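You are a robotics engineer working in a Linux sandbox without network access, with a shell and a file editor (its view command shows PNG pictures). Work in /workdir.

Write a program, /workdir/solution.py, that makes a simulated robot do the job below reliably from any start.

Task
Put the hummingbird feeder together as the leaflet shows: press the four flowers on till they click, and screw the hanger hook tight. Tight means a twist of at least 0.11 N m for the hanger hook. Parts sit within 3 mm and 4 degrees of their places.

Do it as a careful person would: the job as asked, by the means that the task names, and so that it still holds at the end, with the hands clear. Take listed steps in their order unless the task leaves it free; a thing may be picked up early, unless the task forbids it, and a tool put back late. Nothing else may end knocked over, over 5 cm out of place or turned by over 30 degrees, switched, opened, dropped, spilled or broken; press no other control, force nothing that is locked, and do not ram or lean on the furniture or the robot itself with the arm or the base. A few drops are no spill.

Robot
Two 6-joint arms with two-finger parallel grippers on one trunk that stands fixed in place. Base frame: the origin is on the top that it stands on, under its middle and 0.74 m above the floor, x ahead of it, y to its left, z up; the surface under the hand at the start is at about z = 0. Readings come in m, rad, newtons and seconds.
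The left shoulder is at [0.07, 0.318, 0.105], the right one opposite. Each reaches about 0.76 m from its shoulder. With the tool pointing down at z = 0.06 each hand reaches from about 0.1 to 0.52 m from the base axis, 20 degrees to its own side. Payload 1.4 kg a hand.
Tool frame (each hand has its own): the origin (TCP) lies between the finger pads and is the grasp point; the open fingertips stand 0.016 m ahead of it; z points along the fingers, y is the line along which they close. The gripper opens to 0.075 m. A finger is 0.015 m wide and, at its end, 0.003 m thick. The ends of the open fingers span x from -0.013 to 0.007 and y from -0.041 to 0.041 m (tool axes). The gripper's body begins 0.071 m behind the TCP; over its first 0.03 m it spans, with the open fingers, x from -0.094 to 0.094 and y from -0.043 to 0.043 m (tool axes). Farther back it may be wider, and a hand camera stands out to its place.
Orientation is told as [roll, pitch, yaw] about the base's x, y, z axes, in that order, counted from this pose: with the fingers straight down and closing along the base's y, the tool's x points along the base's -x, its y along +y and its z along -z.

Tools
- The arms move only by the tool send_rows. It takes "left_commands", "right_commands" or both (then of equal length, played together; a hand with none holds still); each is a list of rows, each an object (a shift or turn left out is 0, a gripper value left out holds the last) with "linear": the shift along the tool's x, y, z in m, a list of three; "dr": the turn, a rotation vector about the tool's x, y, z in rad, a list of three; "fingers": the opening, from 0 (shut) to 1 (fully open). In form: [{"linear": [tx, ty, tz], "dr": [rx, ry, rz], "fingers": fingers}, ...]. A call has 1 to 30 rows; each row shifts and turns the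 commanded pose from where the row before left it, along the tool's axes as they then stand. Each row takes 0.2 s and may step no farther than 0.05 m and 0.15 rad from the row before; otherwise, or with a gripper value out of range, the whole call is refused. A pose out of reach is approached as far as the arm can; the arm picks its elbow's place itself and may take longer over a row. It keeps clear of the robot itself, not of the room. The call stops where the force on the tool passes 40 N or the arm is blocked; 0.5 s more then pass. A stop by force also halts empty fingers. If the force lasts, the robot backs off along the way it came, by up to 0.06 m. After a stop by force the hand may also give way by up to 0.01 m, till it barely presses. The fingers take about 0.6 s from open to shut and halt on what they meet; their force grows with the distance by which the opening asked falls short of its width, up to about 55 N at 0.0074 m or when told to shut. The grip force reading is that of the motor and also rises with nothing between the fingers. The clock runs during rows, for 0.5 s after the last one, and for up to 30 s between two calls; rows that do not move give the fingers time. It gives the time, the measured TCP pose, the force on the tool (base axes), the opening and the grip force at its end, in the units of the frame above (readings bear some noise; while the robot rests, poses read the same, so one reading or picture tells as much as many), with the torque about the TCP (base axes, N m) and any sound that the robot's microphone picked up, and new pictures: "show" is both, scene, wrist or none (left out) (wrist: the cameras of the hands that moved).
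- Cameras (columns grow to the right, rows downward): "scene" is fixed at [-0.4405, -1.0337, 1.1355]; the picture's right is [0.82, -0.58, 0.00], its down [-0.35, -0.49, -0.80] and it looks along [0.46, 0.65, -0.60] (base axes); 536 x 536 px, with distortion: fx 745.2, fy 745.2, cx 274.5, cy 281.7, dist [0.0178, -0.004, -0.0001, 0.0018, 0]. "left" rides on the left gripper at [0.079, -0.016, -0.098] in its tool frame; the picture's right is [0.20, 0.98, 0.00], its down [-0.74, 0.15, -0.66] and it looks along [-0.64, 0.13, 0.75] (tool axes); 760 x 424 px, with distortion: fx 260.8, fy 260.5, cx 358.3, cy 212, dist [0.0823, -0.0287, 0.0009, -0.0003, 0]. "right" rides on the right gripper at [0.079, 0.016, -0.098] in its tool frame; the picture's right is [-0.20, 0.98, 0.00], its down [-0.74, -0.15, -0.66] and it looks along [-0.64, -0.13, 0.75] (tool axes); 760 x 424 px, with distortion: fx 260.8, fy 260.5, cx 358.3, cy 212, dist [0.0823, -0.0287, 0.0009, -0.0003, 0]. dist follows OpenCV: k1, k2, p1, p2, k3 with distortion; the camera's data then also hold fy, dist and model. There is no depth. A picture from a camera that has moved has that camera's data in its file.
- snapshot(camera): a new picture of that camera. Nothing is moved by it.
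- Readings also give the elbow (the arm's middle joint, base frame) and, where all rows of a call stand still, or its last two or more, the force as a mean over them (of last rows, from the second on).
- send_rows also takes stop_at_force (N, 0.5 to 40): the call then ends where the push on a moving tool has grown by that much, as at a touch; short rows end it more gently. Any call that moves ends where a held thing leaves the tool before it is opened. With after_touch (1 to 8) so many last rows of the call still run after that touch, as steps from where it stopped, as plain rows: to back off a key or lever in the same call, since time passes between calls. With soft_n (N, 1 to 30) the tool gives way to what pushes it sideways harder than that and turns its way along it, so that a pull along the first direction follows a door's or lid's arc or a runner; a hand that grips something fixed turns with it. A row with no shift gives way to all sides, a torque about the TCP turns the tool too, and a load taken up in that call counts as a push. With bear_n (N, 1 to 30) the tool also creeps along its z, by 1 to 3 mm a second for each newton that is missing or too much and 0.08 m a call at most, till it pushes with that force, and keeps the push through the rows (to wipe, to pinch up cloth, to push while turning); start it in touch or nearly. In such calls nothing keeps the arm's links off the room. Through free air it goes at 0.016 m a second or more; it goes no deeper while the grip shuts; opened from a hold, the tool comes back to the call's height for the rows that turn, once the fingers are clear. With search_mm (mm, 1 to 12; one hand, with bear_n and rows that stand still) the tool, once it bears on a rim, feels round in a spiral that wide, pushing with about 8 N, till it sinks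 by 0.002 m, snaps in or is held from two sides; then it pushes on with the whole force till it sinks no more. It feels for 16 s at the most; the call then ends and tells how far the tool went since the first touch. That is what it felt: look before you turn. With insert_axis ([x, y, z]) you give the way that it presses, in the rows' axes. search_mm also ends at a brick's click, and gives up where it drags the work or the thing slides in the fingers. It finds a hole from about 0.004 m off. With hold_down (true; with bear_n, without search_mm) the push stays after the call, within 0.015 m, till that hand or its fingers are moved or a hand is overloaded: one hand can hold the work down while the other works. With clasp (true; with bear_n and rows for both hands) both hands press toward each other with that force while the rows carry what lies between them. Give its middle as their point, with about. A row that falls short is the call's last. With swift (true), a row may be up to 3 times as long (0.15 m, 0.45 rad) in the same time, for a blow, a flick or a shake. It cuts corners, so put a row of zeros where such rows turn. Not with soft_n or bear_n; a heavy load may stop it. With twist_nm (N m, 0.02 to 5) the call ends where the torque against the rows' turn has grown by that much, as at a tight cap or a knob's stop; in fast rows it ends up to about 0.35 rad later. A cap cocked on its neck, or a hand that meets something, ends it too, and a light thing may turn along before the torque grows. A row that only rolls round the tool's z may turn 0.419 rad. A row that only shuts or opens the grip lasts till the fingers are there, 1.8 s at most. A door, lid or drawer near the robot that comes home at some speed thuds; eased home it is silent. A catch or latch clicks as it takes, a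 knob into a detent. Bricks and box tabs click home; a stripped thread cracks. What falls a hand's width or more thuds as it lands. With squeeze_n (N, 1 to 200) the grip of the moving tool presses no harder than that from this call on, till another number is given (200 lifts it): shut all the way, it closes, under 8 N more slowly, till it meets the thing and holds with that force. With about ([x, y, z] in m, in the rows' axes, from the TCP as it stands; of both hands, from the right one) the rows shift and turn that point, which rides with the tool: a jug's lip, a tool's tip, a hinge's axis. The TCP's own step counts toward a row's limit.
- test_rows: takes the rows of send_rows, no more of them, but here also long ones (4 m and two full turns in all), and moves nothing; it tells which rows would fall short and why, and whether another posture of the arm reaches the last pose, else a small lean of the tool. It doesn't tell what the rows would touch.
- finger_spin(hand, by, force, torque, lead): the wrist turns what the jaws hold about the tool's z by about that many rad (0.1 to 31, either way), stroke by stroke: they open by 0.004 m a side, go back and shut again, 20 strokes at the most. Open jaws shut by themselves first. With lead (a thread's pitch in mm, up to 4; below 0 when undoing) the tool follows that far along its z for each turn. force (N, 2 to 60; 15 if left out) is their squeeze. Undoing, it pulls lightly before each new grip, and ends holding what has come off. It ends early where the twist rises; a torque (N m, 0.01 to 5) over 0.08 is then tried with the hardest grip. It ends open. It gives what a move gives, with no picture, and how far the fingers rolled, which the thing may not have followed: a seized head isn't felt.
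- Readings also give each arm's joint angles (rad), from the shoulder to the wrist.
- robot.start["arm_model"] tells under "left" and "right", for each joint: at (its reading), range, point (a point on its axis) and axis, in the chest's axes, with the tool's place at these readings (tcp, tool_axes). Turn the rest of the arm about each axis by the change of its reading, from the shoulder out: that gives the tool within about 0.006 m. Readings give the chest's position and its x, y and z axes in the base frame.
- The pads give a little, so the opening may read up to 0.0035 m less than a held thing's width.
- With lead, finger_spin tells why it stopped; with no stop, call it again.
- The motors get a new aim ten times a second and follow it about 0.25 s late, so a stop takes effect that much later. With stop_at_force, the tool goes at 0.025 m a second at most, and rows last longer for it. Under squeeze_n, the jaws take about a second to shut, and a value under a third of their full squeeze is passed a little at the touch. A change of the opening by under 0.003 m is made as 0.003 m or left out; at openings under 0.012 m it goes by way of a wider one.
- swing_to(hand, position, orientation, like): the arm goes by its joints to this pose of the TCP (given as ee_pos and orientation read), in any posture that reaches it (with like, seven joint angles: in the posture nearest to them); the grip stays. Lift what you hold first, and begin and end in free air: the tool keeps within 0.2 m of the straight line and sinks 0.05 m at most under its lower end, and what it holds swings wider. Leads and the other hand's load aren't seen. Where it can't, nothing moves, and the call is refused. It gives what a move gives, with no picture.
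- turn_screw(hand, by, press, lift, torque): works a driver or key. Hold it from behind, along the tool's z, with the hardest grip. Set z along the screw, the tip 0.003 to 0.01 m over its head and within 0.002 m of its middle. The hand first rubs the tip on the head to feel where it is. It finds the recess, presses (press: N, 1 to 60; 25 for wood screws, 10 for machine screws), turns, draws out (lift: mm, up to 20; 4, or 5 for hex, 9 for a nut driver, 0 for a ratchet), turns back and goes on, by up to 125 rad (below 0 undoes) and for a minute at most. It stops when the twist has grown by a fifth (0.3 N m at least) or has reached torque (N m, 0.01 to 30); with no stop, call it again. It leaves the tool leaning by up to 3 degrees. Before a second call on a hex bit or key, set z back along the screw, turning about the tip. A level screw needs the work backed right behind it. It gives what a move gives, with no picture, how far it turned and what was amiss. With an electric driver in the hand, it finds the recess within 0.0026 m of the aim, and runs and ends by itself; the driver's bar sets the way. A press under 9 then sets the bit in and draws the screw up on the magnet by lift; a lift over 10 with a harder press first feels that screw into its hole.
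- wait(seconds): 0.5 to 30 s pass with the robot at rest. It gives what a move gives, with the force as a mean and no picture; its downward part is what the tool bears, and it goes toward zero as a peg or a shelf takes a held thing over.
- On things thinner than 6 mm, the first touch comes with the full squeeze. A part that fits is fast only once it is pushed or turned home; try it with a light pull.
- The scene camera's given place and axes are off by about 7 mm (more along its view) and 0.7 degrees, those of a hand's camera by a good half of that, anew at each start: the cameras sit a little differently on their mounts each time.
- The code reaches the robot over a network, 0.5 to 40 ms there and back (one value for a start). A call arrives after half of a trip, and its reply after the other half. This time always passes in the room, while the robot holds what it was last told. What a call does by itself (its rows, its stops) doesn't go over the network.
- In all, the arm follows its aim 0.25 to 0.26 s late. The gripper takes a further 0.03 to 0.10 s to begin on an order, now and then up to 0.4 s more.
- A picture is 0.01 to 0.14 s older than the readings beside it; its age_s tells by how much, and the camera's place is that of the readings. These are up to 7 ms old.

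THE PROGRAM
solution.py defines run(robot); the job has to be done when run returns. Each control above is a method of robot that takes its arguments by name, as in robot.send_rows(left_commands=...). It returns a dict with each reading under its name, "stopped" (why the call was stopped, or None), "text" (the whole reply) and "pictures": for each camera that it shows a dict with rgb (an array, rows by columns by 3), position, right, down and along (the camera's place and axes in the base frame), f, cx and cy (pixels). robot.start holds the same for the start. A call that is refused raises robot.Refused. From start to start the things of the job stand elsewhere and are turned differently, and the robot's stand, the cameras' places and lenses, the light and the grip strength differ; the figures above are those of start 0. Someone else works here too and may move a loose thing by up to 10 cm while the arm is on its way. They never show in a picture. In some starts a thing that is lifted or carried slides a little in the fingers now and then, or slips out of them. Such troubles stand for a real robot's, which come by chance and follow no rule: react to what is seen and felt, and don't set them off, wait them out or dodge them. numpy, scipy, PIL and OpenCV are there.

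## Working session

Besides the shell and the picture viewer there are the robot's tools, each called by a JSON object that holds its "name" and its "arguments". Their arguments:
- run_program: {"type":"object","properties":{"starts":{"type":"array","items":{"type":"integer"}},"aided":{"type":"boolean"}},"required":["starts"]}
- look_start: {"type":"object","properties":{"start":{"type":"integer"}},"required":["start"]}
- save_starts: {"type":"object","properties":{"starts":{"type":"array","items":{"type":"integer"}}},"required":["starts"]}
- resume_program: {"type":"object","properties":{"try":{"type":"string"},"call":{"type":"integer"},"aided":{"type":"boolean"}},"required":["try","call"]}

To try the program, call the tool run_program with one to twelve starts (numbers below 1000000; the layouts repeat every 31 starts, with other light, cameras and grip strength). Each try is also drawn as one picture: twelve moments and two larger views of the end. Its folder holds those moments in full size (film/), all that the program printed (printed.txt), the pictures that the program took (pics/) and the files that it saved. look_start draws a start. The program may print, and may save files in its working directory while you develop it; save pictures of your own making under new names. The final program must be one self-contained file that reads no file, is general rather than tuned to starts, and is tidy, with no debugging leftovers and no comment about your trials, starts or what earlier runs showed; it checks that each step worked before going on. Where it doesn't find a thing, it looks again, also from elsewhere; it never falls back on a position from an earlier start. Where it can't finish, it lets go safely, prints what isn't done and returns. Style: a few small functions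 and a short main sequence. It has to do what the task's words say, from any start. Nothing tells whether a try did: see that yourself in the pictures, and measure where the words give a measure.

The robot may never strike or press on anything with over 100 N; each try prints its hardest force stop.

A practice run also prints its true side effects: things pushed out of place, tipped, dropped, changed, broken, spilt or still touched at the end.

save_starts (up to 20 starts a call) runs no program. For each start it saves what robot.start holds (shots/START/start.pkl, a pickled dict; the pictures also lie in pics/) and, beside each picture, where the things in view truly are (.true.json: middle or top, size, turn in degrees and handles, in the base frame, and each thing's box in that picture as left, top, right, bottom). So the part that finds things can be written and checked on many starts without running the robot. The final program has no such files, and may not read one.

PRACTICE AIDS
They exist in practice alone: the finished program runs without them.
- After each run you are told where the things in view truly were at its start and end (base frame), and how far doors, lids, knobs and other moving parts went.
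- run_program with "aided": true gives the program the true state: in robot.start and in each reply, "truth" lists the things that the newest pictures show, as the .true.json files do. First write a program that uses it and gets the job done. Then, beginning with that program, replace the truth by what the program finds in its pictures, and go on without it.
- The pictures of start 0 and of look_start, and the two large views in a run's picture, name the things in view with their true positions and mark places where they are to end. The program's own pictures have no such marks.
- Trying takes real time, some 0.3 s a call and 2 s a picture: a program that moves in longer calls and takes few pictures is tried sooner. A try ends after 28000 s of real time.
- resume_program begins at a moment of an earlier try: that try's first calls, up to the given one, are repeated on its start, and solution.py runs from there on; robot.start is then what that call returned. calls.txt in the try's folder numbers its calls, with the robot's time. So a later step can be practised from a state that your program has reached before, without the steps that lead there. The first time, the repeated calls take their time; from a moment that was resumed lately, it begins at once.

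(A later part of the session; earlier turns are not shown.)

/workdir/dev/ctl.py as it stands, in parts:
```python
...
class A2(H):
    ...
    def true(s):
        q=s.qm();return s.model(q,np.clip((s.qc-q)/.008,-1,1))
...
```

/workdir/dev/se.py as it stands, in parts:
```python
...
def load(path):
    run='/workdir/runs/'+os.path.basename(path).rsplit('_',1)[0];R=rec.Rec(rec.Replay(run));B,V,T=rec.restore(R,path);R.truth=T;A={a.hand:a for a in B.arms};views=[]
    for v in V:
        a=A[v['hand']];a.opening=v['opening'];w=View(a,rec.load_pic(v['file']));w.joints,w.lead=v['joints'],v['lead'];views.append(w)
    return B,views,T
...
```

```bash
cd /workdir && cat src/e_scene.py src/f_bench.py
```

```text
# ---------------------------------------------------------------- finding things

CELL = .004
GRID = np.stack(np.meshgrid(np.arange(-.2, .9, CELL), np.arange(-.9, .9, CELL), [0], indexing='ij'), -1)[:, :, 0]


def spread(frame, shifts, turns):
    """The covariance of a pose that may be shifted along and turned about a frame's axes."""
    axes = np.kron(np.eye(2), frame[:3, :3])
    return axes @ np.diag(np.r_[shifts, turns] ** 2) @ axes.T


def on_table(shape, shift, height):
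    """The covariance of the pose of a part that lies on the table."""
    if shape is HOOK:
        return spread(np.eye(4), (shift, shift, height + .003), [.1] * 3)
    return spread(np.eye(4), (shift, shift, height), [3 * height] * 3)


def on_grid(plan, points):
    return sample(plan, (points - GRID[0, 0])[..., 1::-1] / CELL)


def distance(mask):
    """How far each cell of a mask lies from the nearest cell outside it."""
    return CELL * cv2.distanceTransform(np.uint8(mask), cv2.DIST_L2, 5)


def annulus_mean(plan, inner, outer):
    """Each cell's mean over a ring round it; NaN where less than half of that ring is seen."""
    steps = np.arange(-int(outer / CELL), int(outer / CELL) + 1) * CELL
    radius = np.hypot(steps, steps[:, None])
    kernel = np.float32((radius >= inner) & (radius <= outer))
    total, seen = (cv2.filter2D(np.float32(x), -1, kernel / kernel.sum(), borderType=cv2.BORDER_CONSTANT)
                   for x in (np.nan_to_num(plan), np.isfinite(plan)))
    return total / np.where(seen > .55, seen, np.nan)


def lying(plan, nut):
    """The hook's pose, from the place of its nut and the way in which the plan shows a thin line."""
    def ridge(angle):
        line = nut[:3, 3] + np.arange(.016, .064, CELL)[:, None] * heading(angle)
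        middle, left, right = on_grid(plan, line + np.array([0, -.008, .008])[:, None, None] * heading(angle + rad(90)))
        return np.clip(np.nan_to_num(middle - np.maximum(left, right)), -.1, .1).mean()

    angle = max(rad(np.arange(0, 360, 3)), key=ridge)
    axes = np.c_[heading(angle + rad(90)), UP, heading(angle)]
    return pose(nut[:3, 3] + .013 * UP - .016 * heading(angle), axes) if ridge(angle) > .02 else None


class Sighting:
    """A shape's pose as one picture showed it; it moves along as the arm's errors are learnt."""

    def __init__(self, view, shape, fit, quality):
        self.arm, self.joints, self.lead, self.shape = view.arm, view.joints, view.lead, shape
        self.frame, self.share, self.quality, self.range = fit.frame, fit.share, quality, norm(fit.frame[:3, 3])
        axes, doubt = np.kron(np.eye(2), view.eye[:3, :3]), inv(fit.information + 30 * np.eye(6))
        self.doubt, self.rest = axes @ doubt @ axes.T, axes @ doubt @ fit.pull

    def pose(self, change=0):
        return self.arm.model(self.joints, self.lead, change)[0] @ self.arm.mount @ self.frame

    @cached_property
    def slope(self):
        now = self.pose()
        return np.transpose([gap(now, self.pose(change)) for change in 1e-4 * np.eye(len(ERRORS))]) / 1e-4


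class View(Picture):
    """A picture together with the posture of the arm that took it."""

    def __init__(self, arm, data=None):
        super().__init__(data or arm.picture())
        self.arm, self.opening, self.hidden = arm, arm.opening, arm.screen()
        self.joints, self.lead = arm.joints, arm.aim - arm.joints

    @property
    def eye(self):
        return self.arm.model(self.joints, self.lead)[0] @ self.arm.mount

    def plan(self, image, height):
        """An image as seen from above on a level plane; NaN where it is hidden or seen too flatly."""
        eye, pixels = self.eye, np.full(GRID.shape[:2] + (2,), -9.)
        near = norm(GRID[..., :2] - eye[:2, 3], axis=2) < 2.2 * (eye[2, 3] - height)
        points = apply(inv(eye), GRID[near] + height * UP)
        pixels[near] = np.where(points[:, 2:] > .02, self.project(points), -9)
        return sample(np.where(self.hidden, np.nan, image), pixels)

    def search(self, shape, height=.003):
        """Sightings of all that looks like this shape lying on the table."""
        colour, contrast, inner, outer, levels = shape.sign
        image = np.maximum(self.maps[colour], np.percentile(self.maps[colour][self.hidden == 0], 20))
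        plans = [self.plan(image, level) for level in levels]
        score = np.nan_to_num(np.min([annulus_mean(plan, inner, outer)
                                      - annulus_mean(plan, outer + .006, 1.2 * outer + .015) for plan in plans], 0))
        peaks = (score > .25 * contrast) & (score == grown(score, int(max(outer, .015) / CELL)))
        guesses = [pose(GRID[x, y]) for x, y in np.argwhere(peaks)[np.argsort(-score[peaks])[:12]]]
        if shape is HOOK:
            guesses = [lying(plans[0], guess) for guess in guesses]
        return [self.locate(shape, guess, on_table(shape, .012, height)) for guess in guesses if guess is not None]

    def locate(self, shape, guess, doubt, turns=None):
        """The best fit of a shape near a pose; doubt is that pose's covariance, its own turn aside."""
        eye = self.eye
        frame, axes = inv(eye) @ guess, np.kron(np.eye(2), eye[:3, :3])
        reach = np.clip(1.3 * self.focus[0] * doubt.diagonal()[:3].max() ** .5 / norm(frame[:3, 3]), 5, 30)
        doubt = axes.T @ doubt @ axes + spread(frame, (0, 0, 0), (0, 0, .3))
        fit = self.fit(shape, frame, doubt, self.hidden, np.geomspace(reach, 4, int(reach / 5) + 2))
        if fit.share > .25:
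            spins = [spun(rad(angle)) for angle in turns or shape.turns]
            fits = [self.fit(shape, frame @ spin, doubt, self.hidden, (5, 3), fit.frame @ spin) for spin in spins]
            best = np.argmax([fit.share + .015 * (fit is fits[0]) for fit in fits])
            fit = self.fit(shape, frame @ spins[best], doubt, self.hidden, (3, 2, 2), fits[best].frame)
        return Sighting(self, shape, fit, fit.share * np.clip(self.contrast(shape, fit.frame), 0, 1))

    def contrast(self, shape, frame):
        """How far a shape's colour stands out from what is round it; 1 is as far as it should."""
        (colour, usual), hidden, mask = shape.sign[:2], self.hidden, 0
        for name, pieces in shape.layers:
            hidden, mask = hidden + mask, self.paint(pieces, frame)[0]
            if name == colour:
                break
        inside, outside = (self.maps[colour][part > hidden] for part in (mask, grown(mask, 6) - grown(mask, 2)))
        return (np.percentile(inside, 35) - np.median(outside)) / usual if min(len(inside), len(outside)) > 15 else 0


def find_mount(views):
    """Where the camera sits on the hand, from the open fingers in the mean of some pictures."""
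    picture = Picture({**views[0].data, 'rgb': np.mean([view.data['rgb'] for view in views], 0)})
    frame, lever = inv(MOUNTS[views[0].arm.hand]), np.eye(6)
    lever[:3, 3:] = np.cross(np.eye(3), frame[:3, 3]).T
    doubt = lever @ spread(np.eye(4), (.003, .003, .006), [.005] * 3) @ lever.T
    fingers = Shape('fingers', [('dark', jaws(views[0].opening))])
    fits = [picture.fit(fingers, frame, doubt, picture.paint([PALM], frame)[0],
                        (16, 12, 8, 5, 3, 2, 2), raised(frame, depth)) for depth in (-.007, 0, .007)]
    return inv(max(fits, key=lambda fit: fit.share).frame)


def calibrate(arms, tracks):
    """Fit the arms' errors so that the sightings in each track agree and stand level on the table."""
    count = len(ERRORS)
    prior = np.r_[np.tile(ERRORS, len(arms)), np.ones(2 * len(tracks))] ** -2
    for _ in range(2):
        misses, slopes = [], []
        for k, track in enumerate(tracks):
            poses = [sighting.pose() for sighting in track]
            middle = np.mean(poses, 0)[:3, 3] * [1, 1, 0]
            for sighting, found in zip(track, poses):
                slope, first = np.zeros((5, len(prior))), count * arms.index(sighting.arm)
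                slope[:, first:first + count] = sighting.slope[:5]
                slope[[0, 1], count * len(arms) + 2 * k + np.arange(2)] = -1
                noise = np.diag(np.repeat([.0003 + .003 * sighting.range, .004], [3, 2]) ** 2)
                white = inv(np.linalg.cholesky(sighting.doubt[:5, :5] + noise))
                miss = np.r_[found[:3, 3] - middle, np.cross(UP, found[:3, 2])[:2]]
                misses.append(white @ (miss + sighting.rest[:5]))
                slopes.append(white @ slope)
        if not misses:
            return
        misses, slopes = np.array(misses), np.array(slopes)
        drift, weight = np.r_[np.ravel([arm.errors for arm in arms]), np.zeros(2 * len(tracks))], np.ones(len(misses))
        for scale in (30, 15, 8, 5, 3, 3, 3, 3):
            weighted = (slopes * weight[:, None, None]).reshape(-1, len(prior)).T
            step = -np.linalg.solve(weighted @ slopes.reshape(-1, len(prior)) + np.diag(prior),
                                    weighted @ misses.ravel() + prior * drift)
            weight = 1 / (1 + ((misses + slopes @ step) ** 2).sum(1) / scale ** 2)
        for arm, change in zip(arms, step[:count * len(arms)].reshape(-1, count)):
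            arm.errors = arm.errors + change


def rank(sightings):
    """The sightings that are good enough, the best first."""
    return sorted((seen for seen in sightings if seen.quality > .45), key=lambda seen: -seen.quality / (seen.range + 1))


def group(sightings, within):
    """Sightings gathered by place, the best supported group first."""
    groups = []
    for sighting in rank(sightings):
        place = sighting.pose()[:2, 3]
        near = [track for middle, track in groups if norm(middle - place) < within]
        if near:
            near[0].append(sighting)
        else:
            groups.append((place, [sighting]))
    return sorted((track for _, track in groups), key=support, reverse=True)


def support(track):
    return sum(sighting.quality ** 4 for sighting in track)


def find_clutter(views, taken):
    """Likely heights of all that is not plain table top; taken marks where the parts lie."""
    rough = []
    for view in views:
        red, green, blue = np.log(np.moveaxis(view.maps['rgb'], -1, 0) + 8)
        plans = [view.plan(image, 0) for image in (green, 3 * (red - green), 3 * (blue - green))]
        rough.append(norm([plan - annulus_mean(plan, 0, .016) for plan in plans], axis=0))
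    rough = np.ma.median(np.ma.masked_invalid(rough), 0).filled(.3)
    rough = cv2.GaussianBlur(np.minimum(rough, .3), (0, 0), 1)
    taken = distance(~taken) < .022
    plain = taken | (rough < np.median(rough[~taken & (distance(~taken) < .03)]) + .05)
    labels = cv2.connectedComponents(np.uint8(distance(plain) > .02))[1]
    free = plain & (distance(~np.isin(labels, labels[taken & (labels > 0)])) < .03)
    _, labels, sizes, _ = cv2.connectedComponentsWithStats(np.uint8(distance(~free) > .012))
    large = np.float32((labels > 0) & (sizes[labels, cv2.CC_STAT_AREA] * CELL ** 2 > .01) & (GRID[..., 0] > .2))
    behind = np.nanmax([on_grid(large, share * GRID) for share in np.arange(.6, 1, .01)], 0) > .5
    free &= taken | ~behind
    return np.minimum(.02 * ~free + 2 * distance(~free), .28).astype(np.float32)


# ---------------------------------------------------------------- the bench and all that is on it

SWEEPS = [[[rad(turn + more), *lift, 1.35, 1.65] for turn in (-40, 0, 40, 80)]
          + [[rad(turn + more), *lift, 1.79, -1.65] for turn in (85, 45, 5, -35)]
          for more, *lift in ((0, -.6, 1.7, 1.35), (-20, 0, 1.1, 1.45))]       # near the arm's base, and farther out
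KIT = (RING, COVER, FLOWER, FLOWER, FLOWER, FLOWER, MOAT, HOOK)
SPINS = np.array([spun(rad(angle)) for angle in range(0, 360, 15)])
HOVER, CLEAR = .05, .022
ROLL = np.array([-.044, 0, -.065])      # where the wrist's roll axis leaves the palm
SWEEP, SLACK = 1.57, .28                # the wrist's roll each way, and how far the hook's loop trails it


@dataclass(eq=False)
class Part:
    shape: Shape
    pose: np.ndarray
    track: list         # its sightings since it last moved

    def points(self):
        return apply(self.pose, np.concatenate(self.shape.pieces))


@dataclass
class Plan:
    cost: float
    arm: Arm = None
    pitch: float = 0
    grasp: np.ndarray = None    # the tool's pose where it takes the part
    release: np.ndarray = None  # and where it lets go of it


def pinch(place, yaw, pitch, tips):
    """The tool's pose with its pads at a place, leaning about the line along which they close."""
    axes = rot(yaw * UP) @ DOWN @ rot((0, -pitch, 0))
    height = tips + .008 * np.cos(pitch) + .0084 * abs(np.sin(pitch))
    return pose(np.r_[place[:2], height] - axes @ (-.002, 0, .008), axes)


def astride(arm, top, rolls):
    """Postures with the hand as upright as can be and the middle of its palm, where it rolls, at a place."""
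    turns = [rot(bearing(top - arm.base) * UP) @ DOWN @ rot((0, -lean, 0)) for lean in rad(range(7))]
    joints = arm.reach(np.array([pose(top - axes @ ROLL, axes) for axes in turns]))
    return np.array([np.r_[joints[np.isfinite(joints[:, 0]).argmax(), :5], -arm.side * roll] for roll in rolls])


def grasps(part, pitch):
    """Ways to take a part, in groups within which it sits alike in the hand."""
    frame, tips = part.pose, part.shape.grip[0]
    if part.shape is HOOK:
        return [[pinch(place, bearing(side * frame[:, 2]), pitch, max(tips, place[2] - .011))]
                for place in apply(frame, np.outer((.06, .075, .045), UP)) for side in (-1, 1)]
    if part.shape is STANDING:
        return [[pinch(apply(frame, .09 * UP), bearing(side * frame[:, 0]), pitch, tips)] for side in (1, -1)]
    if part.shape is RING:
        gaps = bearing(frame[:, 0]) + rad(np.arange(22.5, 360, 45))
        return [[pinch(frame[:3, 3] + .0955 * heading(at), at + side, pitch, tips) for at in gaps]
                for side in rad((90, -90))]
    return [[pinch(frame[:3, 3], yaw, pitch, tips) for yaw in rad(range(0, 360, 15))]]


def raise_map(heights, pieces):
    for piece in pieces:
        corners = cv2.convexHull(np.int32((piece - GRID[0, 0])[:, 1::-1] / CELL * 16))
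        heights = np.maximum(heights, cv2.fillConvexPoly(0 * heights, corners, float(piece[:, 2].max()), 8, 4))
    return heights


def crowding(points, heights):
    """How near each of these sets of points comes to the table and to things on it."""
    near = sum(weight * np.maximum(np.nanmax(on_grid(grown(heights, cells), points) - points[..., 2], 1), 0)
               for cells, weight in ((0, 60), (2, 20), (5, 5)))
    return near + 1000 * np.maximum(.001 - points[..., 2].min(1), 0)


class Bench:
    """What is known of the table, the parts and the arms."""

    def __init__(self, robot):
        self.robot, self.arms = robot, [Arm(robot, 'left'), Arm(robot, 'right')]
        self.parts, self.tracks, self.fitted, self.tight = [], [], [], False
        self.clutter, self.table = np.zeros(GRID.shape[:2], np.float32), False

    def part(self, *shapes):
        """The loose part of such a shape that lies nearest to the feeder."""
        parts = [part for part in self.parts if part.shape in shapes]
        if not parts:
            raise Trouble(f'the {shapes[0].name} is not to be seen')
        return min(parts, key=lambda part: norm((part.pose - self.feeder.pose)[:2, 3]))

    @property
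    def feeder(self):
        return self.parts[0]

    def sweep(self, arm, postures):
        """Views from these postures, which also show where the camera sits on the hand."""
        views = []
        for posture in postures:
            arm.follow([posture], 1.3)
            views.append(View(arm))
        arm.follow([REST], 1.3)
        arm.mount = find_mount(views)
        for view in views:
            view.hidden = arm.screen()
        return views

    def survey(self):
        """Look all over the table with both hands, and again from elsewhere if a part is not found."""
        views, tracks = [], self.tracks
        for arm in self.arms:
            arm.relax()
            arm.follow([np.r_[arm.joints[0], REST[1:]]])
        for postures in SWEEPS:
            views += [view for arm in self.arms for view in self.sweep(arm, postures)]
            self.tracks = [*tracks]
            self.study(views)
            sure = [part for part in self.parts if support(part.track) > (.3 if part.shape.name == HOOK.name else 1)]
            if len(sure) + len(self.fitted) > len(KIT):
                break
        if not self.parts:
            raise Trouble('the dish is not to be seen')
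        taken = self.heights(clutter=False) > 0
        for part in self.parts:
            taken |= (norm(GRID - part.pose[:3, 3], axis=2) < part.shape.radius) & (part.shape is not HOOK)
        self.clutter = find_clutter(views, taken)
        self.table = cv2.fillConvexPoly(np.uint8(taken), cv2.convexHull(np.argwhere(taken | self.table)[:, ::-1]), 1) > 0

    def make_way(self, arm):
        """Draw the other arm back."""
        for other in self.arms:
            if other is not arm and abs(other.joints - REST).max() > .2:
                self.travel(other, REST)

    def travel(self, arm, joints, **options):
        """Take an arm to a posture, with its hand and load passing over the other parts."""
        points = np.concatenate([hand(arm.opening), *arm.cargo()])
        hang = max(-(points @ tool[2, :3]).min() for tool in arm.chain(np.array([arm.joints, joints]))[0])
        top = max([TIP] + [part.points()[:, 2].max() for part in self.parts if part is not arm.load])
        arm.travel(joints, top + CLEAR + hang, **options)

    def study(self, views):
        """Find the feeder and the parts that are still to go on it, the large ones first; learn the arms' errors."""
        def check(seen, height):
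            guess, doubt = grounded(seen.shape, seen.pose()), on_table(seen.shape, .012, height)
            return rank([seen] + [view.locate(seen.shape, guess, doubt, (0,)) for view in views if view.joints is not seen.joints])

        def find(kind, height, within):
            shapes, count = [kind] + [STANDING] * (kind is HOOK), wanted.count(kind)
            tracks = group([seen for view in views for shape in shapes for seen in view.search(shape, height)], within)
            tracks = [track if support(track) > 1.5 else check(track[0], height) for track in tracks[:count + 3]]
            print('   ', kind.name, [round(support(t), 2) for t in tracks])  # DEV
            tracks = [track for track in sorted(tracks, key=support, reverse=True)[:count] if support(track) > .2]
            self.tracks += tracks * (kind is not HOOK)
            return [Part(track[0].shape, None, track) for track in tracks]

        def settle():
            calibrate(self.arms, self.tracks)
            print('found', [(p.shape.name[-4:], round(float(support(p.track)), 1)) for p in self.parts])  # DEV
            for part in self.parts:
                part.pose = grounded(part.shape, part.track[0].pose())

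        wanted = [assembly(self.fitted) if self.fitted else DISH, *KIT[len(self.fitted):]]
        self.parts = find(wanted[0], .015, .1)
        if not self.parts:
            return
        self.parts += [part for kind in (RING, COVER) if kind in wanted for part in find(kind, .015, .1)]
        settle()
        views = [copy(view) for view in views]
        for view in views:
            view.hidden = view.hidden + view.paint(self.feeder.shape.pieces, inv(view.eye) @ self.feeder.pose)[0]
        self.parts += [part for kind in (FLOWER, MOAT, HOOK) if kind in wanted for part in find(kind, .003, .025)]
        settle()

    def heights(self, *skip, clutter=True):
        """How high things stand on each cell of the table."""
        robot = [lathe((50, 60)), lathe((20, 300))] + [box((-37, 37), (-109, 109), [70]) + arm.base for arm in self.arms]
        parts = [apply(part.pose, piece) for part in self.parts if part not in skip for piece in part.shape.pieces]
        return raise_map(self.clutter * clutter, robot + parts)

    def effort(self, arm, tools, rise, opening, heights):
        """How hard it is for an arm to bring its tool straight down to each of these poses."""
        joints, costs = arm.reach(np.array([tools, raised(tools, rise)])), np.full(len(tools), np.inf)
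        able = np.isfinite(joints).all((0, 2))
        if able.any():
            joints, points = joints[:, able], hand(opening)
            costs[able] = (crowding(np.concatenate([apply(tools[able], points), arm.wrist(joints[0])], 1), heights)
                           + 100 * np.maximum(*(arm.cramp(postures, points) for postures in joints))
                           + (.02 / arm.margin(joints) + .03 * joints[..., 5] ** 2 + .1 * joints[..., 1] ** 2).max(0))
        return costs

    def awkward(self, arm):
        """How hard it is for an arm to roll its hand over the feeder."""
        postures = astride(arm, apply(self.feeder.pose, (TIP + CROWN) * UP), np.linspace(-SWEEP, SWEEP + SLACK, 12))
        if np.isnan(postures).any():
            return np.inf
        tools = arm.model(postures)[0]
        costs = crowding(apply(tools, hand(.075)), self.heights(self.feeder)) + 100 * arm.cramp(postures, hand(.075))
        return costs.max() + 20 * norm(tools[6, :2, 2])

    def plan(self, part, goals, rise, toll=0, pitches=range(-20, 50, 10), lean=2):
        """The easiest way to take a part and to lower it by rise onto one of the goals, each with its toll."""
        heights, opening, best = self.heights(part), part.shape.grip[2], Plan(np.inf)
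        for arm in self.arms:
            for pitch in sorted(rad(pitches), key=abs):
                for tools in map(np.array, grasps(part, pitch)):
                    costs = self.effort(arm, tools, HOVER, opening, heights) + lean * pitch ** 2
                    grasp, cost = tools[costs.argmin()], costs.min()
                    if cost + np.min(toll) < best.cost:
                        releases = goals @ inv(part.pose) @ grasp
                        costs = cost + toll + self.effort(arm, releases, rise, opening, heights)
                        if costs.min() < best.cost:
                            best = Plan(costs.min(), arm, pitch, grasp, releases[costs.argmin()])
        return best

    def homes(self):
        """The arms that have the feeder within easy reach, or else the nearest one."""
        ranges = [norm(arm.base - self.feeder.pose[:3, 3]) for arm in self.arms]
        return [arm for arm, far in zip(self.arms, ranges) if far <= max(min(ranges), .345)]

    def plan_shift(self, part, stand=False):
        """The easiest way to move a part to a free place that suits an arm near the feeder."""
        radius, bases = STANDING.radius if stand else part.shape.radius, [arm.base for arm in self.homes()]
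        heights = self.heights(part)
        if part is self.feeder:
            radius, room = RING.radius, np.minimum(distance(heights == 0) + .02, distance(heights < .2) - .08)
        else:
            room = np.minimum(distance(heights == 0), norm(GRID - self.feeder.pose[:3, 3], axis=2) - RING.radius)
        places, room = GRID[::7, ::7][self.table[::7, ::7]], room[::7, ::7][self.table[::7, ::7]]
        tolls = np.array([30 * (norm(places - base, axis=1) - .28) ** 2 for base in bases])
        tolls += .01 / np.maximum(room - radius - .01, 1e-6)
        cells = np.argsort(tolls.min(0))[:60]
        centred = np.eye(4) if stand else pose(-centre(part) * [1, 1, 0]) @ grounded(part.shape, part.pose)
        goals = np.concatenate([pose(place) @ SPINS @ centred for place in places[cells]])
        tolls = np.repeat(tolls[:, cells], len(SPINS), axis=1)
        if stand:
            return self.plan(part, goals, HOVER, tolls.min(0), (33,), 0)
        if part.shape is HOOK:
            outward = goals[:, :3, 3] - np.array(bases)[:, None]
            tolls += 3 * np.maximum((goals[:, :3, 2] * outward).sum(2) / norm(outward, axis=2) + .7, 0) ** 2
        return self.plan(part, goals, HOVER, tolls.min(0), range(-40, 60, 10))

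    def vantages(self, arm, part, tool):
        """Postures near a tool pose, those first from which a part is seen best."""
        shifts = np.array([(x, y, z) for x in (-.04, 0, .04, .08) for y in (-.12, -.06, 0, .06, .12) for z in (0, .04)])
        tools = np.array([pose(rot((bearing(tool[:, 1]) - rad(90)) * UP) @ (shift * [-1, 1, 1])) @ tool for shift in shifts])
        eyes, clear = inv(tools @ arm.mount) @ part.pose, 1 - arm.screen(arm.cargo())
        clear[:15], clear[-15:] = 0, 0
        costs = 1.5 * norm(shifts, axis=1) + .5 * self.effort(arm, tools, 0, .075, self.heights())
        for _, pieces in part.shape.layers:
            pixels = arm.camera.project(apply(eyes, np.concatenate(pieces)))
            costs -= np.nan_to_num(sample(clear, pixels)).mean(1) / len(part.shape.layers)
        print('   vantage', shifts[costs.argmin()], costs.min().round(2))  # DEV
        return arm.reach(tools[np.argsort(costs)[:min(3, np.isfinite(costs).sum())]])

    def note(self, part, view, seen):
        """Learn from a sighting of a part that lies on the table, and take it as the part's pose."""
        if part.shape is not HOOK:
            if not part.track or norm((seen.pose() - part.track[-1].pose())[:2, 3]) > .02:
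                part.track = []
                self.tracks.append(part.track)
            part.track.append(seen)
            calibrate(self.arms, self.tracks)
            seen = view.locate(part.shape, grounded(part.shape, seen.pose()), on_table(part.shape, .005, .002), (0,))
        part.pose = seen.pose()

    def spot(self, part, view, shift=.012):
        """Find a part in a view, where it was or, if it may have been shifted far, anywhere near."""
        turns = (0,) if shift < .01 else None
        seen = view.locate(part.shape, grounded(part.shape, part.pose), on_table(part.shape, shift, .004), turns)
        print('   spot', part.shape.name, round(seen.quality, 2), round(seen.share, 2), (1000 * (seen.pose() - part.pose)[:3, 3]).round(1))  # DEV
        keep(view, 'spot%.0f' % (100 * seen.quality))  # DEV
        if seen.share < .7 and shift > .01:
            others = [other.pose[:2, 3] for other in self.parts if other.shape is part.shape and other is not part]
            found = [seen for seen in view.search(part.shape)
                     if seen.quality > .5 and all(norm(seen.pose()[:2, 3] - at) > .02 for at in others)]
            seen = max([seen, *found], key=lambda seen: seen.share)
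        found = seen.share > (.5 if part is self.feeder else .6) and seen.quality > .3
        if found:
            self.note(part, view, seen)
        return found


def centre(part):
    return apply(part.pose, (part.shape is HOOK) * .055 * UP)


def grounded(shape, frame):
    """The nearest pose in which a part lies on the table."""
    if shape is HOOK:
        return raised(frame, np.clip(apply(frame, .019 * UP)[2], .0124, .023) - apply(frame, .019 * UP)[2])
    return pose(frame[:3, 3] * [1, 1, 0], rot(bearing(frame[:, 0]) * UP))
```

```bash
cd /workdir && cat src/g_task.py src/h_screw.py && cat dev/rec.py dev/driver_full.py dev/ed.py dev/tr.sh
```

```text
# ---------------------------------------------------------------- picking and placing

NUDGES = [.001 * max(k - 1, 0) ** .5 * heading(2.4 * k) for k in range(18)]


def nearest(poses, to):
    return min(poses, key=lambda frame: norm(gap(frame, to) * np.repeat([1, .1], 3)))


def holds(arm, part):
    width = part.shape.grip[1]
    return abs(arm.opening - width) < min(.005, .7 * width)


def glance(arm):
    """A view from the hand; a load is checked in it, and then hidden from further fits."""
    view = View(arm)
    if arm.load:
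        shape, tool = arm.load.shape, arm.tool
        if not holds(arm, arm.load):
            raise Slip(f'the {shape.name} slipped')
        doubt = spread(tool, (.003, .002, .0015), (.03, .06, .03))
        seen = view.locate(shape, tool @ arm.held, doubt, None if shape is FLOWER else (0,))
        print('   held', round(seen.share, 2), (1000 * gap(arm.held, arm.mount @ seen.frame)).round(1))  # DEV
        keep(view, 'held%.0f' % (100 * seen.share))  # DEV
        if seen.share > .4:
            arm.held = arm.mount @ seen.frame
        view.hidden = arm.screen(arm.cargo())
    return view


def look(bench, arm, part, tool):
    """Find a part from near a tool pose, trying several vantages."""
    for joints in filter(arm.allows, bench.vantages(arm, part, tool)):
        bench.travel(arm, joints, opening=None if arm.load else .075)
        view = glance(arm)
        if bench.spot(part, view):
            return view
    raise Trouble(f'the {part.shape.name} is not where it was')


def lower(arm, tool, beyond=.004, step=.01):
    """Lower the tool step by step onto a pose and a little beyond; returns by how much it misses it."""
    drift, start = np.zeros(3), gap(tool, arm.tool)[2]
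    for height in np.linspace(start, -beyond, 2 + int(max(start + beyond, 0) / step))[1:]:
        bias = arm.bias
        arm.move(pose(height * UP - drift) @ tool, .3)
        miss = gap(raised(tool, height), arm.tool)[:3]
        tell(arm, 'down %.0f' % (1000 * height), raised(tool, height))  # DEV
        if miss[2] > .002:
            arm.bias = bias
        if miss[2] > .0055:
            break
        drift += miss * [.4, .4, 0]
    return miss + height * UP


def seize(arm, part, grasp):
    """Shut the fingers on a part and lift it; tells whether it came along."""
    arm.move(raised(grasp, .04), opening=part.shape.grip[2])
    if lower(arm, grasp, 0, .017)[2] < .004 or lower(arm, grasp, .003)[2] < .011:
        arm.grip(0)
    tell(arm, 'shut', grasp, part)  # DEV
    if holds(arm, part):
        arm.load, arm.held, arm.source, part.track = part, inv(arm.tool) @ part.pose, arm.tool, []
    else:
        arm.grip(part.shape.grip[2])
    arm.move(raised(grasp, HOVER))
    return arm.load is part


def take(bench, part, planner):
    """Pick a part up as the planner says, after a close look at it; returns the plan."""
    for _ in range(8):
        plan = planner()
        if plan.arm is None:
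            raise Trouble(f'the {part.shape.name} is out of reach')
        arm = plan.arm
        print(' take', part.shape.name, arm.hand, 'cost %.2f pitch %.0f' % (plan.cost, np.degrees(plan.pitch)), arm.reach(plan.grasp).round(2))  # DEV
        bench.make_way(arm)
        if all(map(arm.allows, arm.reach(np.array([plan.grasp, plan.release])))):
            look(bench, arm, part, raised(plan.grasp, HOVER))
            grasp = nearest(np.concatenate(grasps(part, plan.pitch)), plan.grasp)
            if norm(gap(grasp, plan.grasp)[:3]) < .025 and seize(arm, part, grasp):
                return plan
    raise Trouble(f'there is no way to take the {part.shape.name}')


def let_go(arm, rise):
    part, arm.load = arm.load, None
    arm.grip(part.shape.grip[2])
    part.pose = arm.tool @ arm.held
    arm.move(raised(arm.tool, rise))


def set_down(bench, arm, release):
    """Carry the load to a place on the table, given by the tool's pose there."""
    part = arm.load
    bench.travel(arm, arm.reach(raised(release, HOVER)))
    glance(arm)
    if part.shape.name == HOOK.name:
        part.shape = STANDING if (arm.tool @ arm.held)[2, 2] > .7 else HOOK
    lower(arm, grounded(part.shape, arm.tool @ arm.held) @ inv(arm.held), .003, .017)
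    let_go(arm, HOVER + .05 * (part.shape is STANDING))
    part.pose = grounded(part.shape, part.pose)


def shift(bench, part):
    """Move a part to a better place on the table."""
    plan = take(bench, part, lambda: bench.plan_shift(part))
    set_down(bench, plan.arm, plan.release)


def fetch(bench, part, planner):
    """Pick a part up as the planner says, after moving it nearer if need be."""
    for bearable in (1, 2.5, 6):
        if planner().cost < max(bearable, bench.plan_shift(part).cost + .6):
            break
        shift(bench, part)
    return take(bench, part, planner)


def stand(bench, hook):
    """Stand the lying hook up on the table, so that it can be taken from above."""
    plan = fetch(bench, hook, lambda: bench.plan_shift(hook, stand=True))
    set_down(bench, plan.arm, plan.release)


def make_room(bench):
    """Move what lies on the ring or where the ring is to go, and the feeder if it stands badly."""
    feeder = bench.feeder
    rings = [part for part in bench.parts if part.shape is RING]
    for part in bench.parts[1:]:
        if rings and part not in rings and any((abs(norm((part.points() - other.pose[:3, 3])[:, :2], axis=1) - .083)
                                                < reach).any() for other, reach in ((rings[0], .018), (feeder, .022))):
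            shift(bench, part)
    trouble = min(map(bench.awkward, bench.arms))
    if rings:
        trouble += 200 * bench.clutter[norm(GRID - feeder.pose[:3, 3], axis=2) < RING.radius].max()
    print(' awkward %.1f' % trouble)  # DEV
    if trouble > 1.5 and len(bench.fitted) <= KIT.index(MOAT) and bench.plan_shift(feeder).cost < min(trouble, 10):
        shift(bench, feeder)


# ---------------------------------------------------------------- putting parts on the feeder

TWIRL = np.linspace(.1, .7, 7)       # the hook's first turn, in rad


def upright(frame, on):
    """The pose at the origin of another and along its z that is otherwise turned like this one."""
    return on @ spun(2 * np.arctan2(*Rotation.from_matrix(on[:3, :3].T @ frame[:3, :3]).as_quat()[2:]))


def press(arm):
    """Press down ever harder; tells whether something clicked."""
    joints, aim, tool, clicked = arm.joints, arm.aim, arm.tool, False
    for force in (10, 16, 21, 26):
        clicked = 'snap' in arm.send(np.linspace(arm.aim, arm.strain(joints, force), 4)[1:], rest=2)
        tell(arm, 'press %d' % force, tool)  # DEV
        if clicked or norm(gap(tool, arm.tool)[:3]) > .01 or norm(arm.reply[arm.hand + '_contact_force']) > 31:
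            break
    arm.send(np.linspace(arm.aim, aim, 4)[1:])
    return clicked


def seats(bench, shape):
    """The free places for a part, in the feeder's frame."""
    if shape is not FLOWER:
        return [pose(shape.seat[0] * UP)]
    taken = [seat[:2, 3] for kind, seat in bench.fitted if kind is FLOWER]
    places = [np.r_[port[:, :2].mean(0), shape.seat[0]] for port in PORTS]
    return [pose(place) for place in places if all(norm(place[:2] - at) > .02 for at in taken)]


def sight(bench, arm):
    """Look at the load over the feeder; returns where it is from the feeder's foot."""
    bench.spot(bench.feeder, glance(arm), .004)
    return apply(inv(bench.feeder.pose), (arm.tool @ arm.held)[:3, 3])


def start_thread(bench, arm):
    """Give the held hook a first turn on the rod; tells whether a light pull then takes the feeder along."""
    feeder, offset = bench.feeder, sight(bench, arm)
    print('   offset', (1000 * offset).round(1))  # DEV
    if norm(offset[:2]) > .004:
        return False
    axis = pose((arm.tool @ arm.held)[:3, 3])
    path = arm.reach(np.array([raised(axis @ spun(-angle) @ inv(axis) @ arm.tool, -.002) for angle in TWIRL]))
    arm.follow(path[arm.margin(path) > .1], .6)
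    sight(bench, arm)
    tool = arm.tool
    tell(arm, 'turned', tool)  # DEV
    arm.move(raised(tool, .012), .4)
    view = glance(arm)
    seen = max((view.locate(feeder.shape, guess, on_table(feeder.shape, .003, .003), (0,))
                for guess in (feeder.pose, arm.tool @ inv(tool) @ feeder.pose)), key=lambda seen: seen.share)
    rise = gap(feeder.pose, seen.pose())[2]
    tell(arm, 'pulled %.1f rise %.1f share %.2f' % (1000 * gap(tool, arm.tool)[2], 1000 * rise, seen.share), tool)  # DEV
    if rise < gap(tool, arm.tool)[2] / 2:
        return False
    lower(arm, tool, .002)
    return True


def offer(bench, part):
    """Fetch a part and lower it onto its seat; returns the arm, which still holds it, and the seat."""
    def planner():
        goals = np.concatenate([feeder.pose @ seat @ SPINS for seat in seats(bench, part.shape)])
        return bench.plan(part, goals, TIP + CLEAR - floor, lean=4)

    def goal(height):
        return upright(plan.release @ arm.held, feeder.pose @ raised(seat, height - floor)) @ inv(arm.held)

    feeder, (floor, entry) = bench.feeder, part.shape.seat
    plan = fetch(bench, part, planner)
    arm = plan.arm
    seat = min(seats(bench, part.shape), key=lambda seat: norm((feeder.pose @ seat - plan.release @ arm.held)[:3, 3]))
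    for nudges in np.reshape(NUDGES, (3, -1, 3)):
        look(bench, arm, feeder, goal(TIP + CLEAR))
        arm.move(goal(TIP + CLEAR))
        drift = np.zeros(3)
        for nudge in nudges:
            arm.move(pose(nudge - drift) @ goal(entry + .014), .4)
            sight(bench, arm)
            miss = lower(arm, pose(nudge - drift) @ goal(floor))
            if part.shape is STANDING:
                done = start_thread(bench, arm)
            elif part.shape is FLOWER:
                done = miss[2] < .0075 and press(arm)
            else:
                done = miss[2] < .0055
            if done:
                return arm, seat
            drift += (miss - drift) * [.5, .5, 0]
            arm.move(raised(arm.tool, .008), .4)
        arm.move(goal(TIP + CLEAR), .4)
    raise Trouble(f'the {part.shape.name} does not go on')


def confirm(bench, arm, part, seat):
    """See that a part sits on its seat, and count it to the feeder."""
    feeder = bench.feeder
    feeder.track = []
    arm.grip(.075)
    view = View(arm)
    seen = view.locate(part.shape, upright(part.pose, feeder.pose @ seat), spread(np.eye(4), (.002, .002, .003), [.03] * 3), (0,))
    keep(view, 'placed')  # DEV
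    place = seen.pose()
    print('   placed', part.shape.name, round(seen.share, 2), (1000 * (place - feeder.pose @ seat)[:3, 3]).round(1), 'tilt', np.degrees(place[:2, 2]).round(1))  # DEV
    if seen.share < .4 or norm(gap(feeder.pose @ seat, place)[:3]) > .008 or norm(place[:2, 2]) > rad(6):
        raise Trouble(f'the {part.shape.name} does not sit right')
    frame = grounded(part.shape, place if part.shape in (RING, COVER) else feeder.pose)
    turn = spun(bearing(feeder.pose[:, 0]) - bearing(frame[:, 0]))
    bench.fitted = [(shape, turn @ at) for shape, at in bench.fitted]
    bench.fitted.append((part.shape, seat @ spun(bearing(place[:, 0]) - bearing(frame[:, 0]))))
    bench.parts.remove(part)
    feeder.shape, feeder.pose = assembly(bench.fitted), frame
    bench.spot(feeder, view, .004)
    tell(arm, 'done', arm.tool, part)  # DEV


def fit_on(bench, shape):
    """Put the next part on the feeder."""
    part = bench.part(shape, *[STANDING] * (shape is HOOK))
    if part.shape is HOOK:
        stand(bench, part)
    arm, seat = offer(bench, part)
    let_go(arm, max(HOVER, TIP + .01 - shape.seat[0]))
    confirm(bench, arm, part, seat)


# ---------------------------------------------------------------- screwing the hook tight

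PITCH, RUN = .001, 7        # the thread's pitch, and the half turns for which it runs free
TIGHT = .23                 # N m beyond the wrist's friction; twice what is asked


def roll(arm, posture):
    """Roll the hand with the hook's loop between its fingers; the loop may knock about in them."""
    for _ in range(5):
        try:
            return arm.follow([posture], rest=2)
        except Slip:
            pass


def tighten(arm, force, friction):
    """Hold the feeder down by the hook's top and roll on in small steps; tells whether the hook is tight."""
    lower(arm, raised(arm.tool, -.006), .008, .004)
    aim = arm.strain(arm.joints, force, ROLL)
    arm.send(np.linspace(arm.aim, np.r_[aim[:5], arm.aim[5]], 4)[1:])
    for angle in np.arange(-arm.side * arm.joints[5], SWEEP + SLACK + .1, .09):
        try:
            arm.send([np.r_[aim[:5], -arm.side * angle]], rest=2)
        except Slip:
            print('   slip')  # DEV
            continue
        tell(arm, 'roll %.2f twist %.2f' % (angle, arm.twist()), arm.tool)  # DEV
        if arm.twist() > friction + TIGHT:
            return True
    return False


def screw(bench):
    """Turn the hook by its loop, half a turn at a time, till it is tight."""
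    def crown(stroke):
        return apply(feeder.pose, (HOOK.seat[0] + CROWN + .006 - PITCH * min(stroke, RUN + 1) / 2) * UP)

    def beside(height):
        return pinch(crown(0), bearing(crown(0) - arm.base), rad(30), crown(0)[2] + height)

    feeder, arm, frictions = bench.feeder, min(bench.arms, key=bench.awkward), []
    bench.make_way(arm)
    view = look(bench, arm, feeder, beside(.005))
    seen = view.locate(STANDING, feeder.pose @ bench.fitted[-1][1], spread(np.eye(4), [.002] * 3, [.01] * 3))
    keep(view, 'loop')  # DEV
    print('   loop', round(seen.quality, 2), np.degrees(bearing(seen.pose()[:, 0])).round())  # DEV
    arm.move(beside(.005))
    arm.move(beside(-.04))
    arm.follow(astride(arm, crown(0), [0]), .5)
    start = wrap(bearing(arm.tool[:, 0]) - bearing(seen.pose()[:, 0]), np.pi)
    for stroke in range(RUN + 8):
        first, last = astride(arm, crown(stroke), [start, SWEEP + SLACK])
        arm.follow([first])
        arm.grip(.013)
        arm.grip(.002)
        tell(arm, 'stroke %d' % stroke, arm.model(first)[0])  # DEV
        if stroke <= RUN:
            roll(arm, last)
            frictions.append(arm.twist())
            tell(arm, 'rolled %.2f' % arm.twist(), arm.model(last)[0])  # DEV
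        else:
            bench.tight = tighten(arm, min(2 * stroke + 2, 26), np.median(frictions))
            roll(arm, astride(arm, crown(stroke), [-arm.side * arm.joints[5] - .12])[0])
        arm.grip(.075)
        if bench.tight:
            break
        bench.spot(feeder, View(arm))
        save(arm.robot, 's%d' % stroke, bench)  # DEV
        start = -SWEEP
    arm.follow(astride(arm, crown(0), [0]))
    arm.follow([arm.reach(beside(-.04))], .5)
    arm.move(beside(.02))
    if not bench.tight:
        raise Trouble('the hook does not get tight')


# ---------------------------------------------------------------- the job

ATTEMPTS = 4        # at any one stage of the job


def withdraw(bench):
    """Put back what a hand still holds, and draw the arms back."""
    for arm in bench.arms:
        if arm.load and holds(arm, arm.load):
            arm.barred = arm.barred[:1]
            set_down(bench, arm, arm.source)
        arm.load = None
        if abs(arm.joints - REST).max() > .2:
            arm.grip(.075)
            bench.travel(arm, REST)


def assemble(bench):
    """Look over the table, and do what is still to be done."""
    bench.survey()
    save(bench.robot, 'p%d' % len(bench.fitted), bench, report=True)  # DEV
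    for shape in KIT[len(bench.fitted):]:
        make_room(bench)
        fit_on(bench, shape)
        save(bench.robot, 'p%d' % len(bench.fitted), bench)  # DEV
    screw(bench)


def attempt(step, bench):
    """Take a step; tells whether it worked."""
    try:
        step(bench)
    except (Trouble, bench.robot.Refused) as trouble:
        print(f'Trouble: {trouble}.')
        save(bench.robot, 'trouble', bench)  # DEV
        return False
    return True


def run(robot):
    bench, stages = Bench(robot), []
    while stages.count(len(bench.fitted)) < ATTEMPTS:
        attempt(assemble, bench)
        any(attempt(withdraw, bench) for _ in range(3))
        if bench.tight:
            return print('The feeder is put together.')
        stages.append(len(bench.fitted))
    undone = [f'fitting the {shape.name}' for shape in KIT[len(bench.fitted):]] + ['screwing the hook tight']
    print('Not done:', ', '.join(undone))
"""dev wrapper: logs every call; builds the module from src"""
import os
os.environ.setdefault('OPENBLAS_NUM_THREADS','1')
import glob,pickle,time,sys,types,re,io
import numpy as np,cv2
def source(dev=True):
    s=''.join(open(f).read() for f in sorted(glob.glob('/workdir/src/*.py')))
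    return s if dev else ''.join(l for l in s.splitlines(True) if '# DEV' not in l)
SRC=None
def build():
    global SRC
    m=types.ModuleType('core');sys.modules['core']=m;s=SRC=SRC or source();p=f'/tmp/core_{abs(hash(s))%99999}.py';open(p,'w').write(s);exec(compile(s,p,'exec'),m.__dict__)
    cv2.setNumThreads(1);np.set_printoptions(suppress=True,linewidth=200,legacy='1.25');m.tell=tell;m.keep=keep;m.save=save
    return m
CUR=None;LIMIT=[1100];N=[0];SHOTS=[]
def truth_of(R,name,near=None):
    T=[t for t in (R.truth or []) if t['name']==name]
    if not T: return None
    return T[0] if near is None else min(T,key=lambda t:np.linalg.norm(np.array(t['centre'])-near))
def tell(arm,tag,goal,part=None):
    import core as C
    R=arm.robot;e=C.gap(goal,arm.tool);r=arm.reply;h=arm.hand;x='';part=part or arm.load
    d=truth_of(R,'nectar dish')
    if part is not None and R.truth:
        est=(arm.tool@arm.held if arm.load else part.pose)[:3,3];t=truth_of(R,part.shape.name,est)
        if t:
            x=f"| true z {t['foot_top_z'][0]*1e3:.0f} tilt {t['tilt']}"
            if d and np.hypot(*(np.array(t['centre'])-d['centre'])[:2])<.08:
                o=np.array(t['centre'])-d['centre'];c=truth_of(R,'feeder cover')
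                if part.shape is C.FLOWER and c: o=min((np.array(t['centre'])-c['centre']-.0476*C.heading(np.radians(c['yaw']+45+90*k)) for k in range(4)),key=lambda v:np.hypot(*v[:2]))
                x+=f" off {(o[:2]*1e3).round().astype(int)} dish {d['centre'][:2]} t{d['tilt']}"
    elif d and tag.startswith(('roll','stroke')):
        t=truth_of(R,'hanger hook')
        if t: x=f"| z {t['foot_top_z'][0]*1e3:.0f} t{t['tilt']} yaw {t['yaw']:.0f} rel {(t['yaw']-d['yaw'])%360:.0f} dish {d['centre'][:2]} t{d['tilt']}"
    snd=[l for l in r['text'].split('\n') if not l.startswith(('left_','right_','chest','t:','left joints','right joints'))]
    print(f"  [{R.n} {R.t:.0f}s] {tag} e{(e[:3]*1e3).round(1)} {np.degrees(np.linalg.norm(e[3:])):.1f}d f{np.round(r[h+'_contact_force']).astype(int)} w{arm.opening*1e3:.1f}",x,*snd)
def keep(view,tag):
    import core as C
    R=view.dev_rows;uv=R[:,6:8]
    if not len(uv): return
    b=np.array([*np.maximum(uv.min(0)-15,0),*(uv.max(0)+15)]).astype(int)
    im=view.data['rgb'][b[1]:b[3],b[0]:b[2],::-1];k=min(470/im.shape[1],330/im.shape[0]);im=cv2.resize(im,None,fx=k,fy=k,interpolation=cv2.INTER_CUBIC)
    for q,o in zip(uv,R[:,5]): cv2.circle(im,tuple(np.round((q-b[:2])*k+(k-1)/2).astype(int)),1,(0,255,0) if abs(o)<1 else (255,0,0),-1)
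    cv2.putText(im,f'{view.arm.robot.n} {tag}',(3,14),0,.5,(255,255,255));N[0]+=1;cv2.imwrite(f'fit{N[0]:03d}_{tag}.jpg',im)
class Rec:
    def __init__(s,robot,n=0):
        global CUR;CUR=s
        s.r=robot;s.start=robot.start;s.n0=n;s.Refused=robot.Refused;s.log=[];s.t0=time.time();s.truth=robot.start.get('truth');s.t=robot.start.get('t');s.n=n
    def __getattr__(s,name):
        if name.startswith('__'): raise AttributeError(name)
        def call(**kw):
            if len(s.log)>LIMIT[0]: raise KeyboardInterrupt('call limit')
            r=getattr(s.r,name)(**kw);s.n+=1;s.truth=r.get('truth',s.truth);s.t=r.get('t',s.t)
            s.log.append((name,kw,{k:v for k,v in r.items() if k!='pictures'}));return r
        return call
    def dump(s): open('core.txt','w').write(SRC);pickle.dump(({k:v for k,v in s.start.items() if k!='pictures'},s.log),open('log.pkl','wb'))
SHAPES=('DISH','RING','COVER','FLOWER','MOAT','HOOK','STANDING')
class P(pickle.Pickler):
    def persistent_id(s,o):
        import core
        if type(o) is core.Picture: return ('cam',{k:(v if k!='rgb' else None) for k,v in o.data.items()})
        if isinstance(o,Rec): return 'robot'
        for n in SHAPES:
            if o is getattr(core,n): return n
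class U(pickle.Unpickler):
    def persistent_load(s,k):
        import core
        if isinstance(k,tuple): return core.Picture({**k[1],'rgb':np.zeros((424,760,3),np.uint8)})
        return s.robot if k=='robot' else getattr(core,k)
def save(R,tag,*state,**kw):
    if kw: report(state[0])
    P(open(f'ck_{tag}.pkl' if not os.path.exists(f'ck_{tag}.pkl') and tag!='trouble' else f'ck_{tag}_{R.n}.pkl','wb')).dump((R.n,state));print(f'== checkpoint {tag} call {R.n} t {R.t:.0f} cpu {time.process_time():.0f} real {time.time()-R.t0:.0f}')
def restore(R,path):
    u=U(open(path,'rb'));u.robot=R;R.n,state=u.load();return state
class Replay:
    """a robot that answers from a run's log"""
    class Refused(Exception): pass
    def __init__(s,run):
        s.start,s.log=pickle.load(open(run+'/log.pkl','rb'));s.k=0
        s.start['pictures']={h:load_pic(f'{run}/pics/000_{h}.png') for h in('left','right') if os.path.exists(f'{run}/pics/000_{h}.png')}
        s.pics=[f for f in sorted(glob.glob(run+'/pics/*.png'),key=lambda f:int(os.path.basename(f).split('_')[0])) if not os.path.basename(f).startswith('000')]
    def __getattr__(s,name):
        if name.startswith('__'): raise AttributeError(name)
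        def call(**kw):
            n,k,r=s.log[s.k];s.k+=1;assert n==name,(s.k,n,name)
            if n=='snapshot': r={**r,'pictures':{kw['camera']:load_pic(s.pics.pop(0))}}
            return r
        return call
def load_pic(f):
    import json
    d=json.load(open(f[:-4]+'.json'));d['rgb']=cv2.imread(f)[:,:,::-1].copy();d['file']=f;return d

def main(robot,job,ck=None,loud=0):
    """runs job(R,*state); all output goes to log.txt, only '==' lines and the end to stdout"""
    import contextlib,traceback
    R=Rec(robot);state=restore(R,ck) if ck else ();out=io.StringIO()
    try:
        with contextlib.redirect_stdout(out): job(R,*state)
    except BaseException as e: out.write(traceback.format_exc())
    finally:
        R.dump();T=out.getvalue();open('log.txt','w').write(T);L=T.strip().split('\n')
        print(' '.join(l.split()[2]+'@'+l.split()[4] if l[0]=='=' else '<'+l[9:70]+'>' for l in L if l.startswith(('== check','Trouble:')) and not l.startswith('== checkpoint s')),'|',L[-1][:150])
def report(B):
    import core as C
    for p in B.parts:
        t=truth_of(CUR,p.shape.name,p.pose[:3,3]);c=C.apply(p.pose,.0585*C.UP) if p.shape is C.HOOK else p.pose[:3,3]
        if t: print(p.shape.name[-5:],((c-t['centre'])[:2]*1e3).round(),end='; ')
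    print()
import sys; sys.path.insert(0,'/workdir/dev')
import rec
C=rec.build()
rec.LIMIT[0]=1300
def run(robot):
    rec.main(robot,C.run)
def sub(f,a,b,n=1):
    f='/workdir/src/'+f if '/' not in f else f
    s=open(f).read();assert a in s,(f,a);open(f,'w').write(s.replace(a,b,n))
def between(f,a,b,new):
    f='/workdir/src/'+f if '/' not in f else f
    s=open(f).read();i=s.index(a);j=s.index(b,i) if b else len(s);open(f,'w').write(s[:i]+new+s[j:])
#!/bin/bash
# tr.sh RUN [N lines before] [which trouble]
awk -v n=${2:-14} -v k=${3:-1} '{a[NR]=$0} /^Trouble:/{c++; if(c==k){for(i=NR-n;i<=NR;i++) print substr(a[i],1,190); exit}}' /workdir/runs/$1/log.txt | sed -E 's/ +/ /g; s/ dish \[[^]]*\]//'
```

```bash
cd /workdir && cat dev/lay.py | head -40; python - <<'E'
import sys;sys.path.insert(0,'dev')
import json,glob,numpy as np
for s in range(31):
    f=glob.glob(f'shots/{s}/pics/*scene*.true.json') or glob.glob(f'shots/{s}/*scene*.true.json')
    if not f: print(s,'none');continue
    T=json.load(open(f[0]))
    T=T if isinstance(T,list) else T.get('things',T)
    if s==0: print(T[0])
E
grep -h snap runs/029_*/log.txt | awk '{print $3}' | sort | uniq -c
```

```text
import json,glob,pickle,numpy as np
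import cv2
def things(s):
    out={}
    for c in ['scene','left','right']:
        for t in json.load(open(f'shots/{s}/pics/000_{c}.true.json'))['things']:
            out[(t['name'],tuple(t['centre']))]=t
    return list(out.values())
if __name__=='__main__':
    ims=[]
    for s in range(32):
        T=things(s)
        print('---',s)
        im=np.full((260,420,3),255,np.uint8)
        P=lambda c:(int(210-c[1]*220),int(200-c[0]*220))
        for t in T:
            n=t['name']
            if any(k in n for k in['nectar','perch','cover','moat','hook','leaflet']): print('  ',n,t['centre'],t['size'],t['yaw'],t['tilt'],t['foot_top_z'],{k:v for k,v in t.items() if k not in['name','centre','size','yaw','tilt','foot_top_z','box']})
            col={'nectar dish':(200,150,0),'perch ring':(0,0,255),'feeder cover':(255,0,255),'ant moat':(0,160,0),'feeder flower':(0,200,220),'hanger hook':(0,80,160),'hook block':(0,0,0)}.get(n,(170,170,170))
            if n=='hanger hook':
                cv2.circle(im,P(t['centre']),3,col,-1)
            elif 'leaflet' in n:
                a=np.radians(t['yaw']);u=np.array([np.cos(a),np.sin(a)])*t['size'][0]/2;c=np.array(t['centre'][:2])
                cv2.line(im,P(c-u),P(c+u),(0,0,0),2)
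            else: cv2.circle(im,P(t['centre']),int(t['size'][0]*110),col,1)
        for y in(.3,-.3): cv2.circle(im,P((.06,y)),8,(0,0,0),-1); cv2.circle(im,P((.06,y)),int(.5*220),(220,220,220),1)
        cv2.putText(im,str(s),(5,20),0,.6,(0,0,0),2);cv2.rectangle(im,(0,0),(419,259),(0,0,0))
        ims.append(im)
    from mont import montage
    cv2.imwrite('dev/lay.png',montage(ims,4))
{'name': 'nectar dish', 'centre': [0.377, 0.218, 0.048], 'size': [0.145, 0.145, 0.096], 'yaw': 145.0, 'tilt': 0, 'foot_top_z': [0.0, 0.096], 'box': [218, 251, 277, 298]}
     41 press
```

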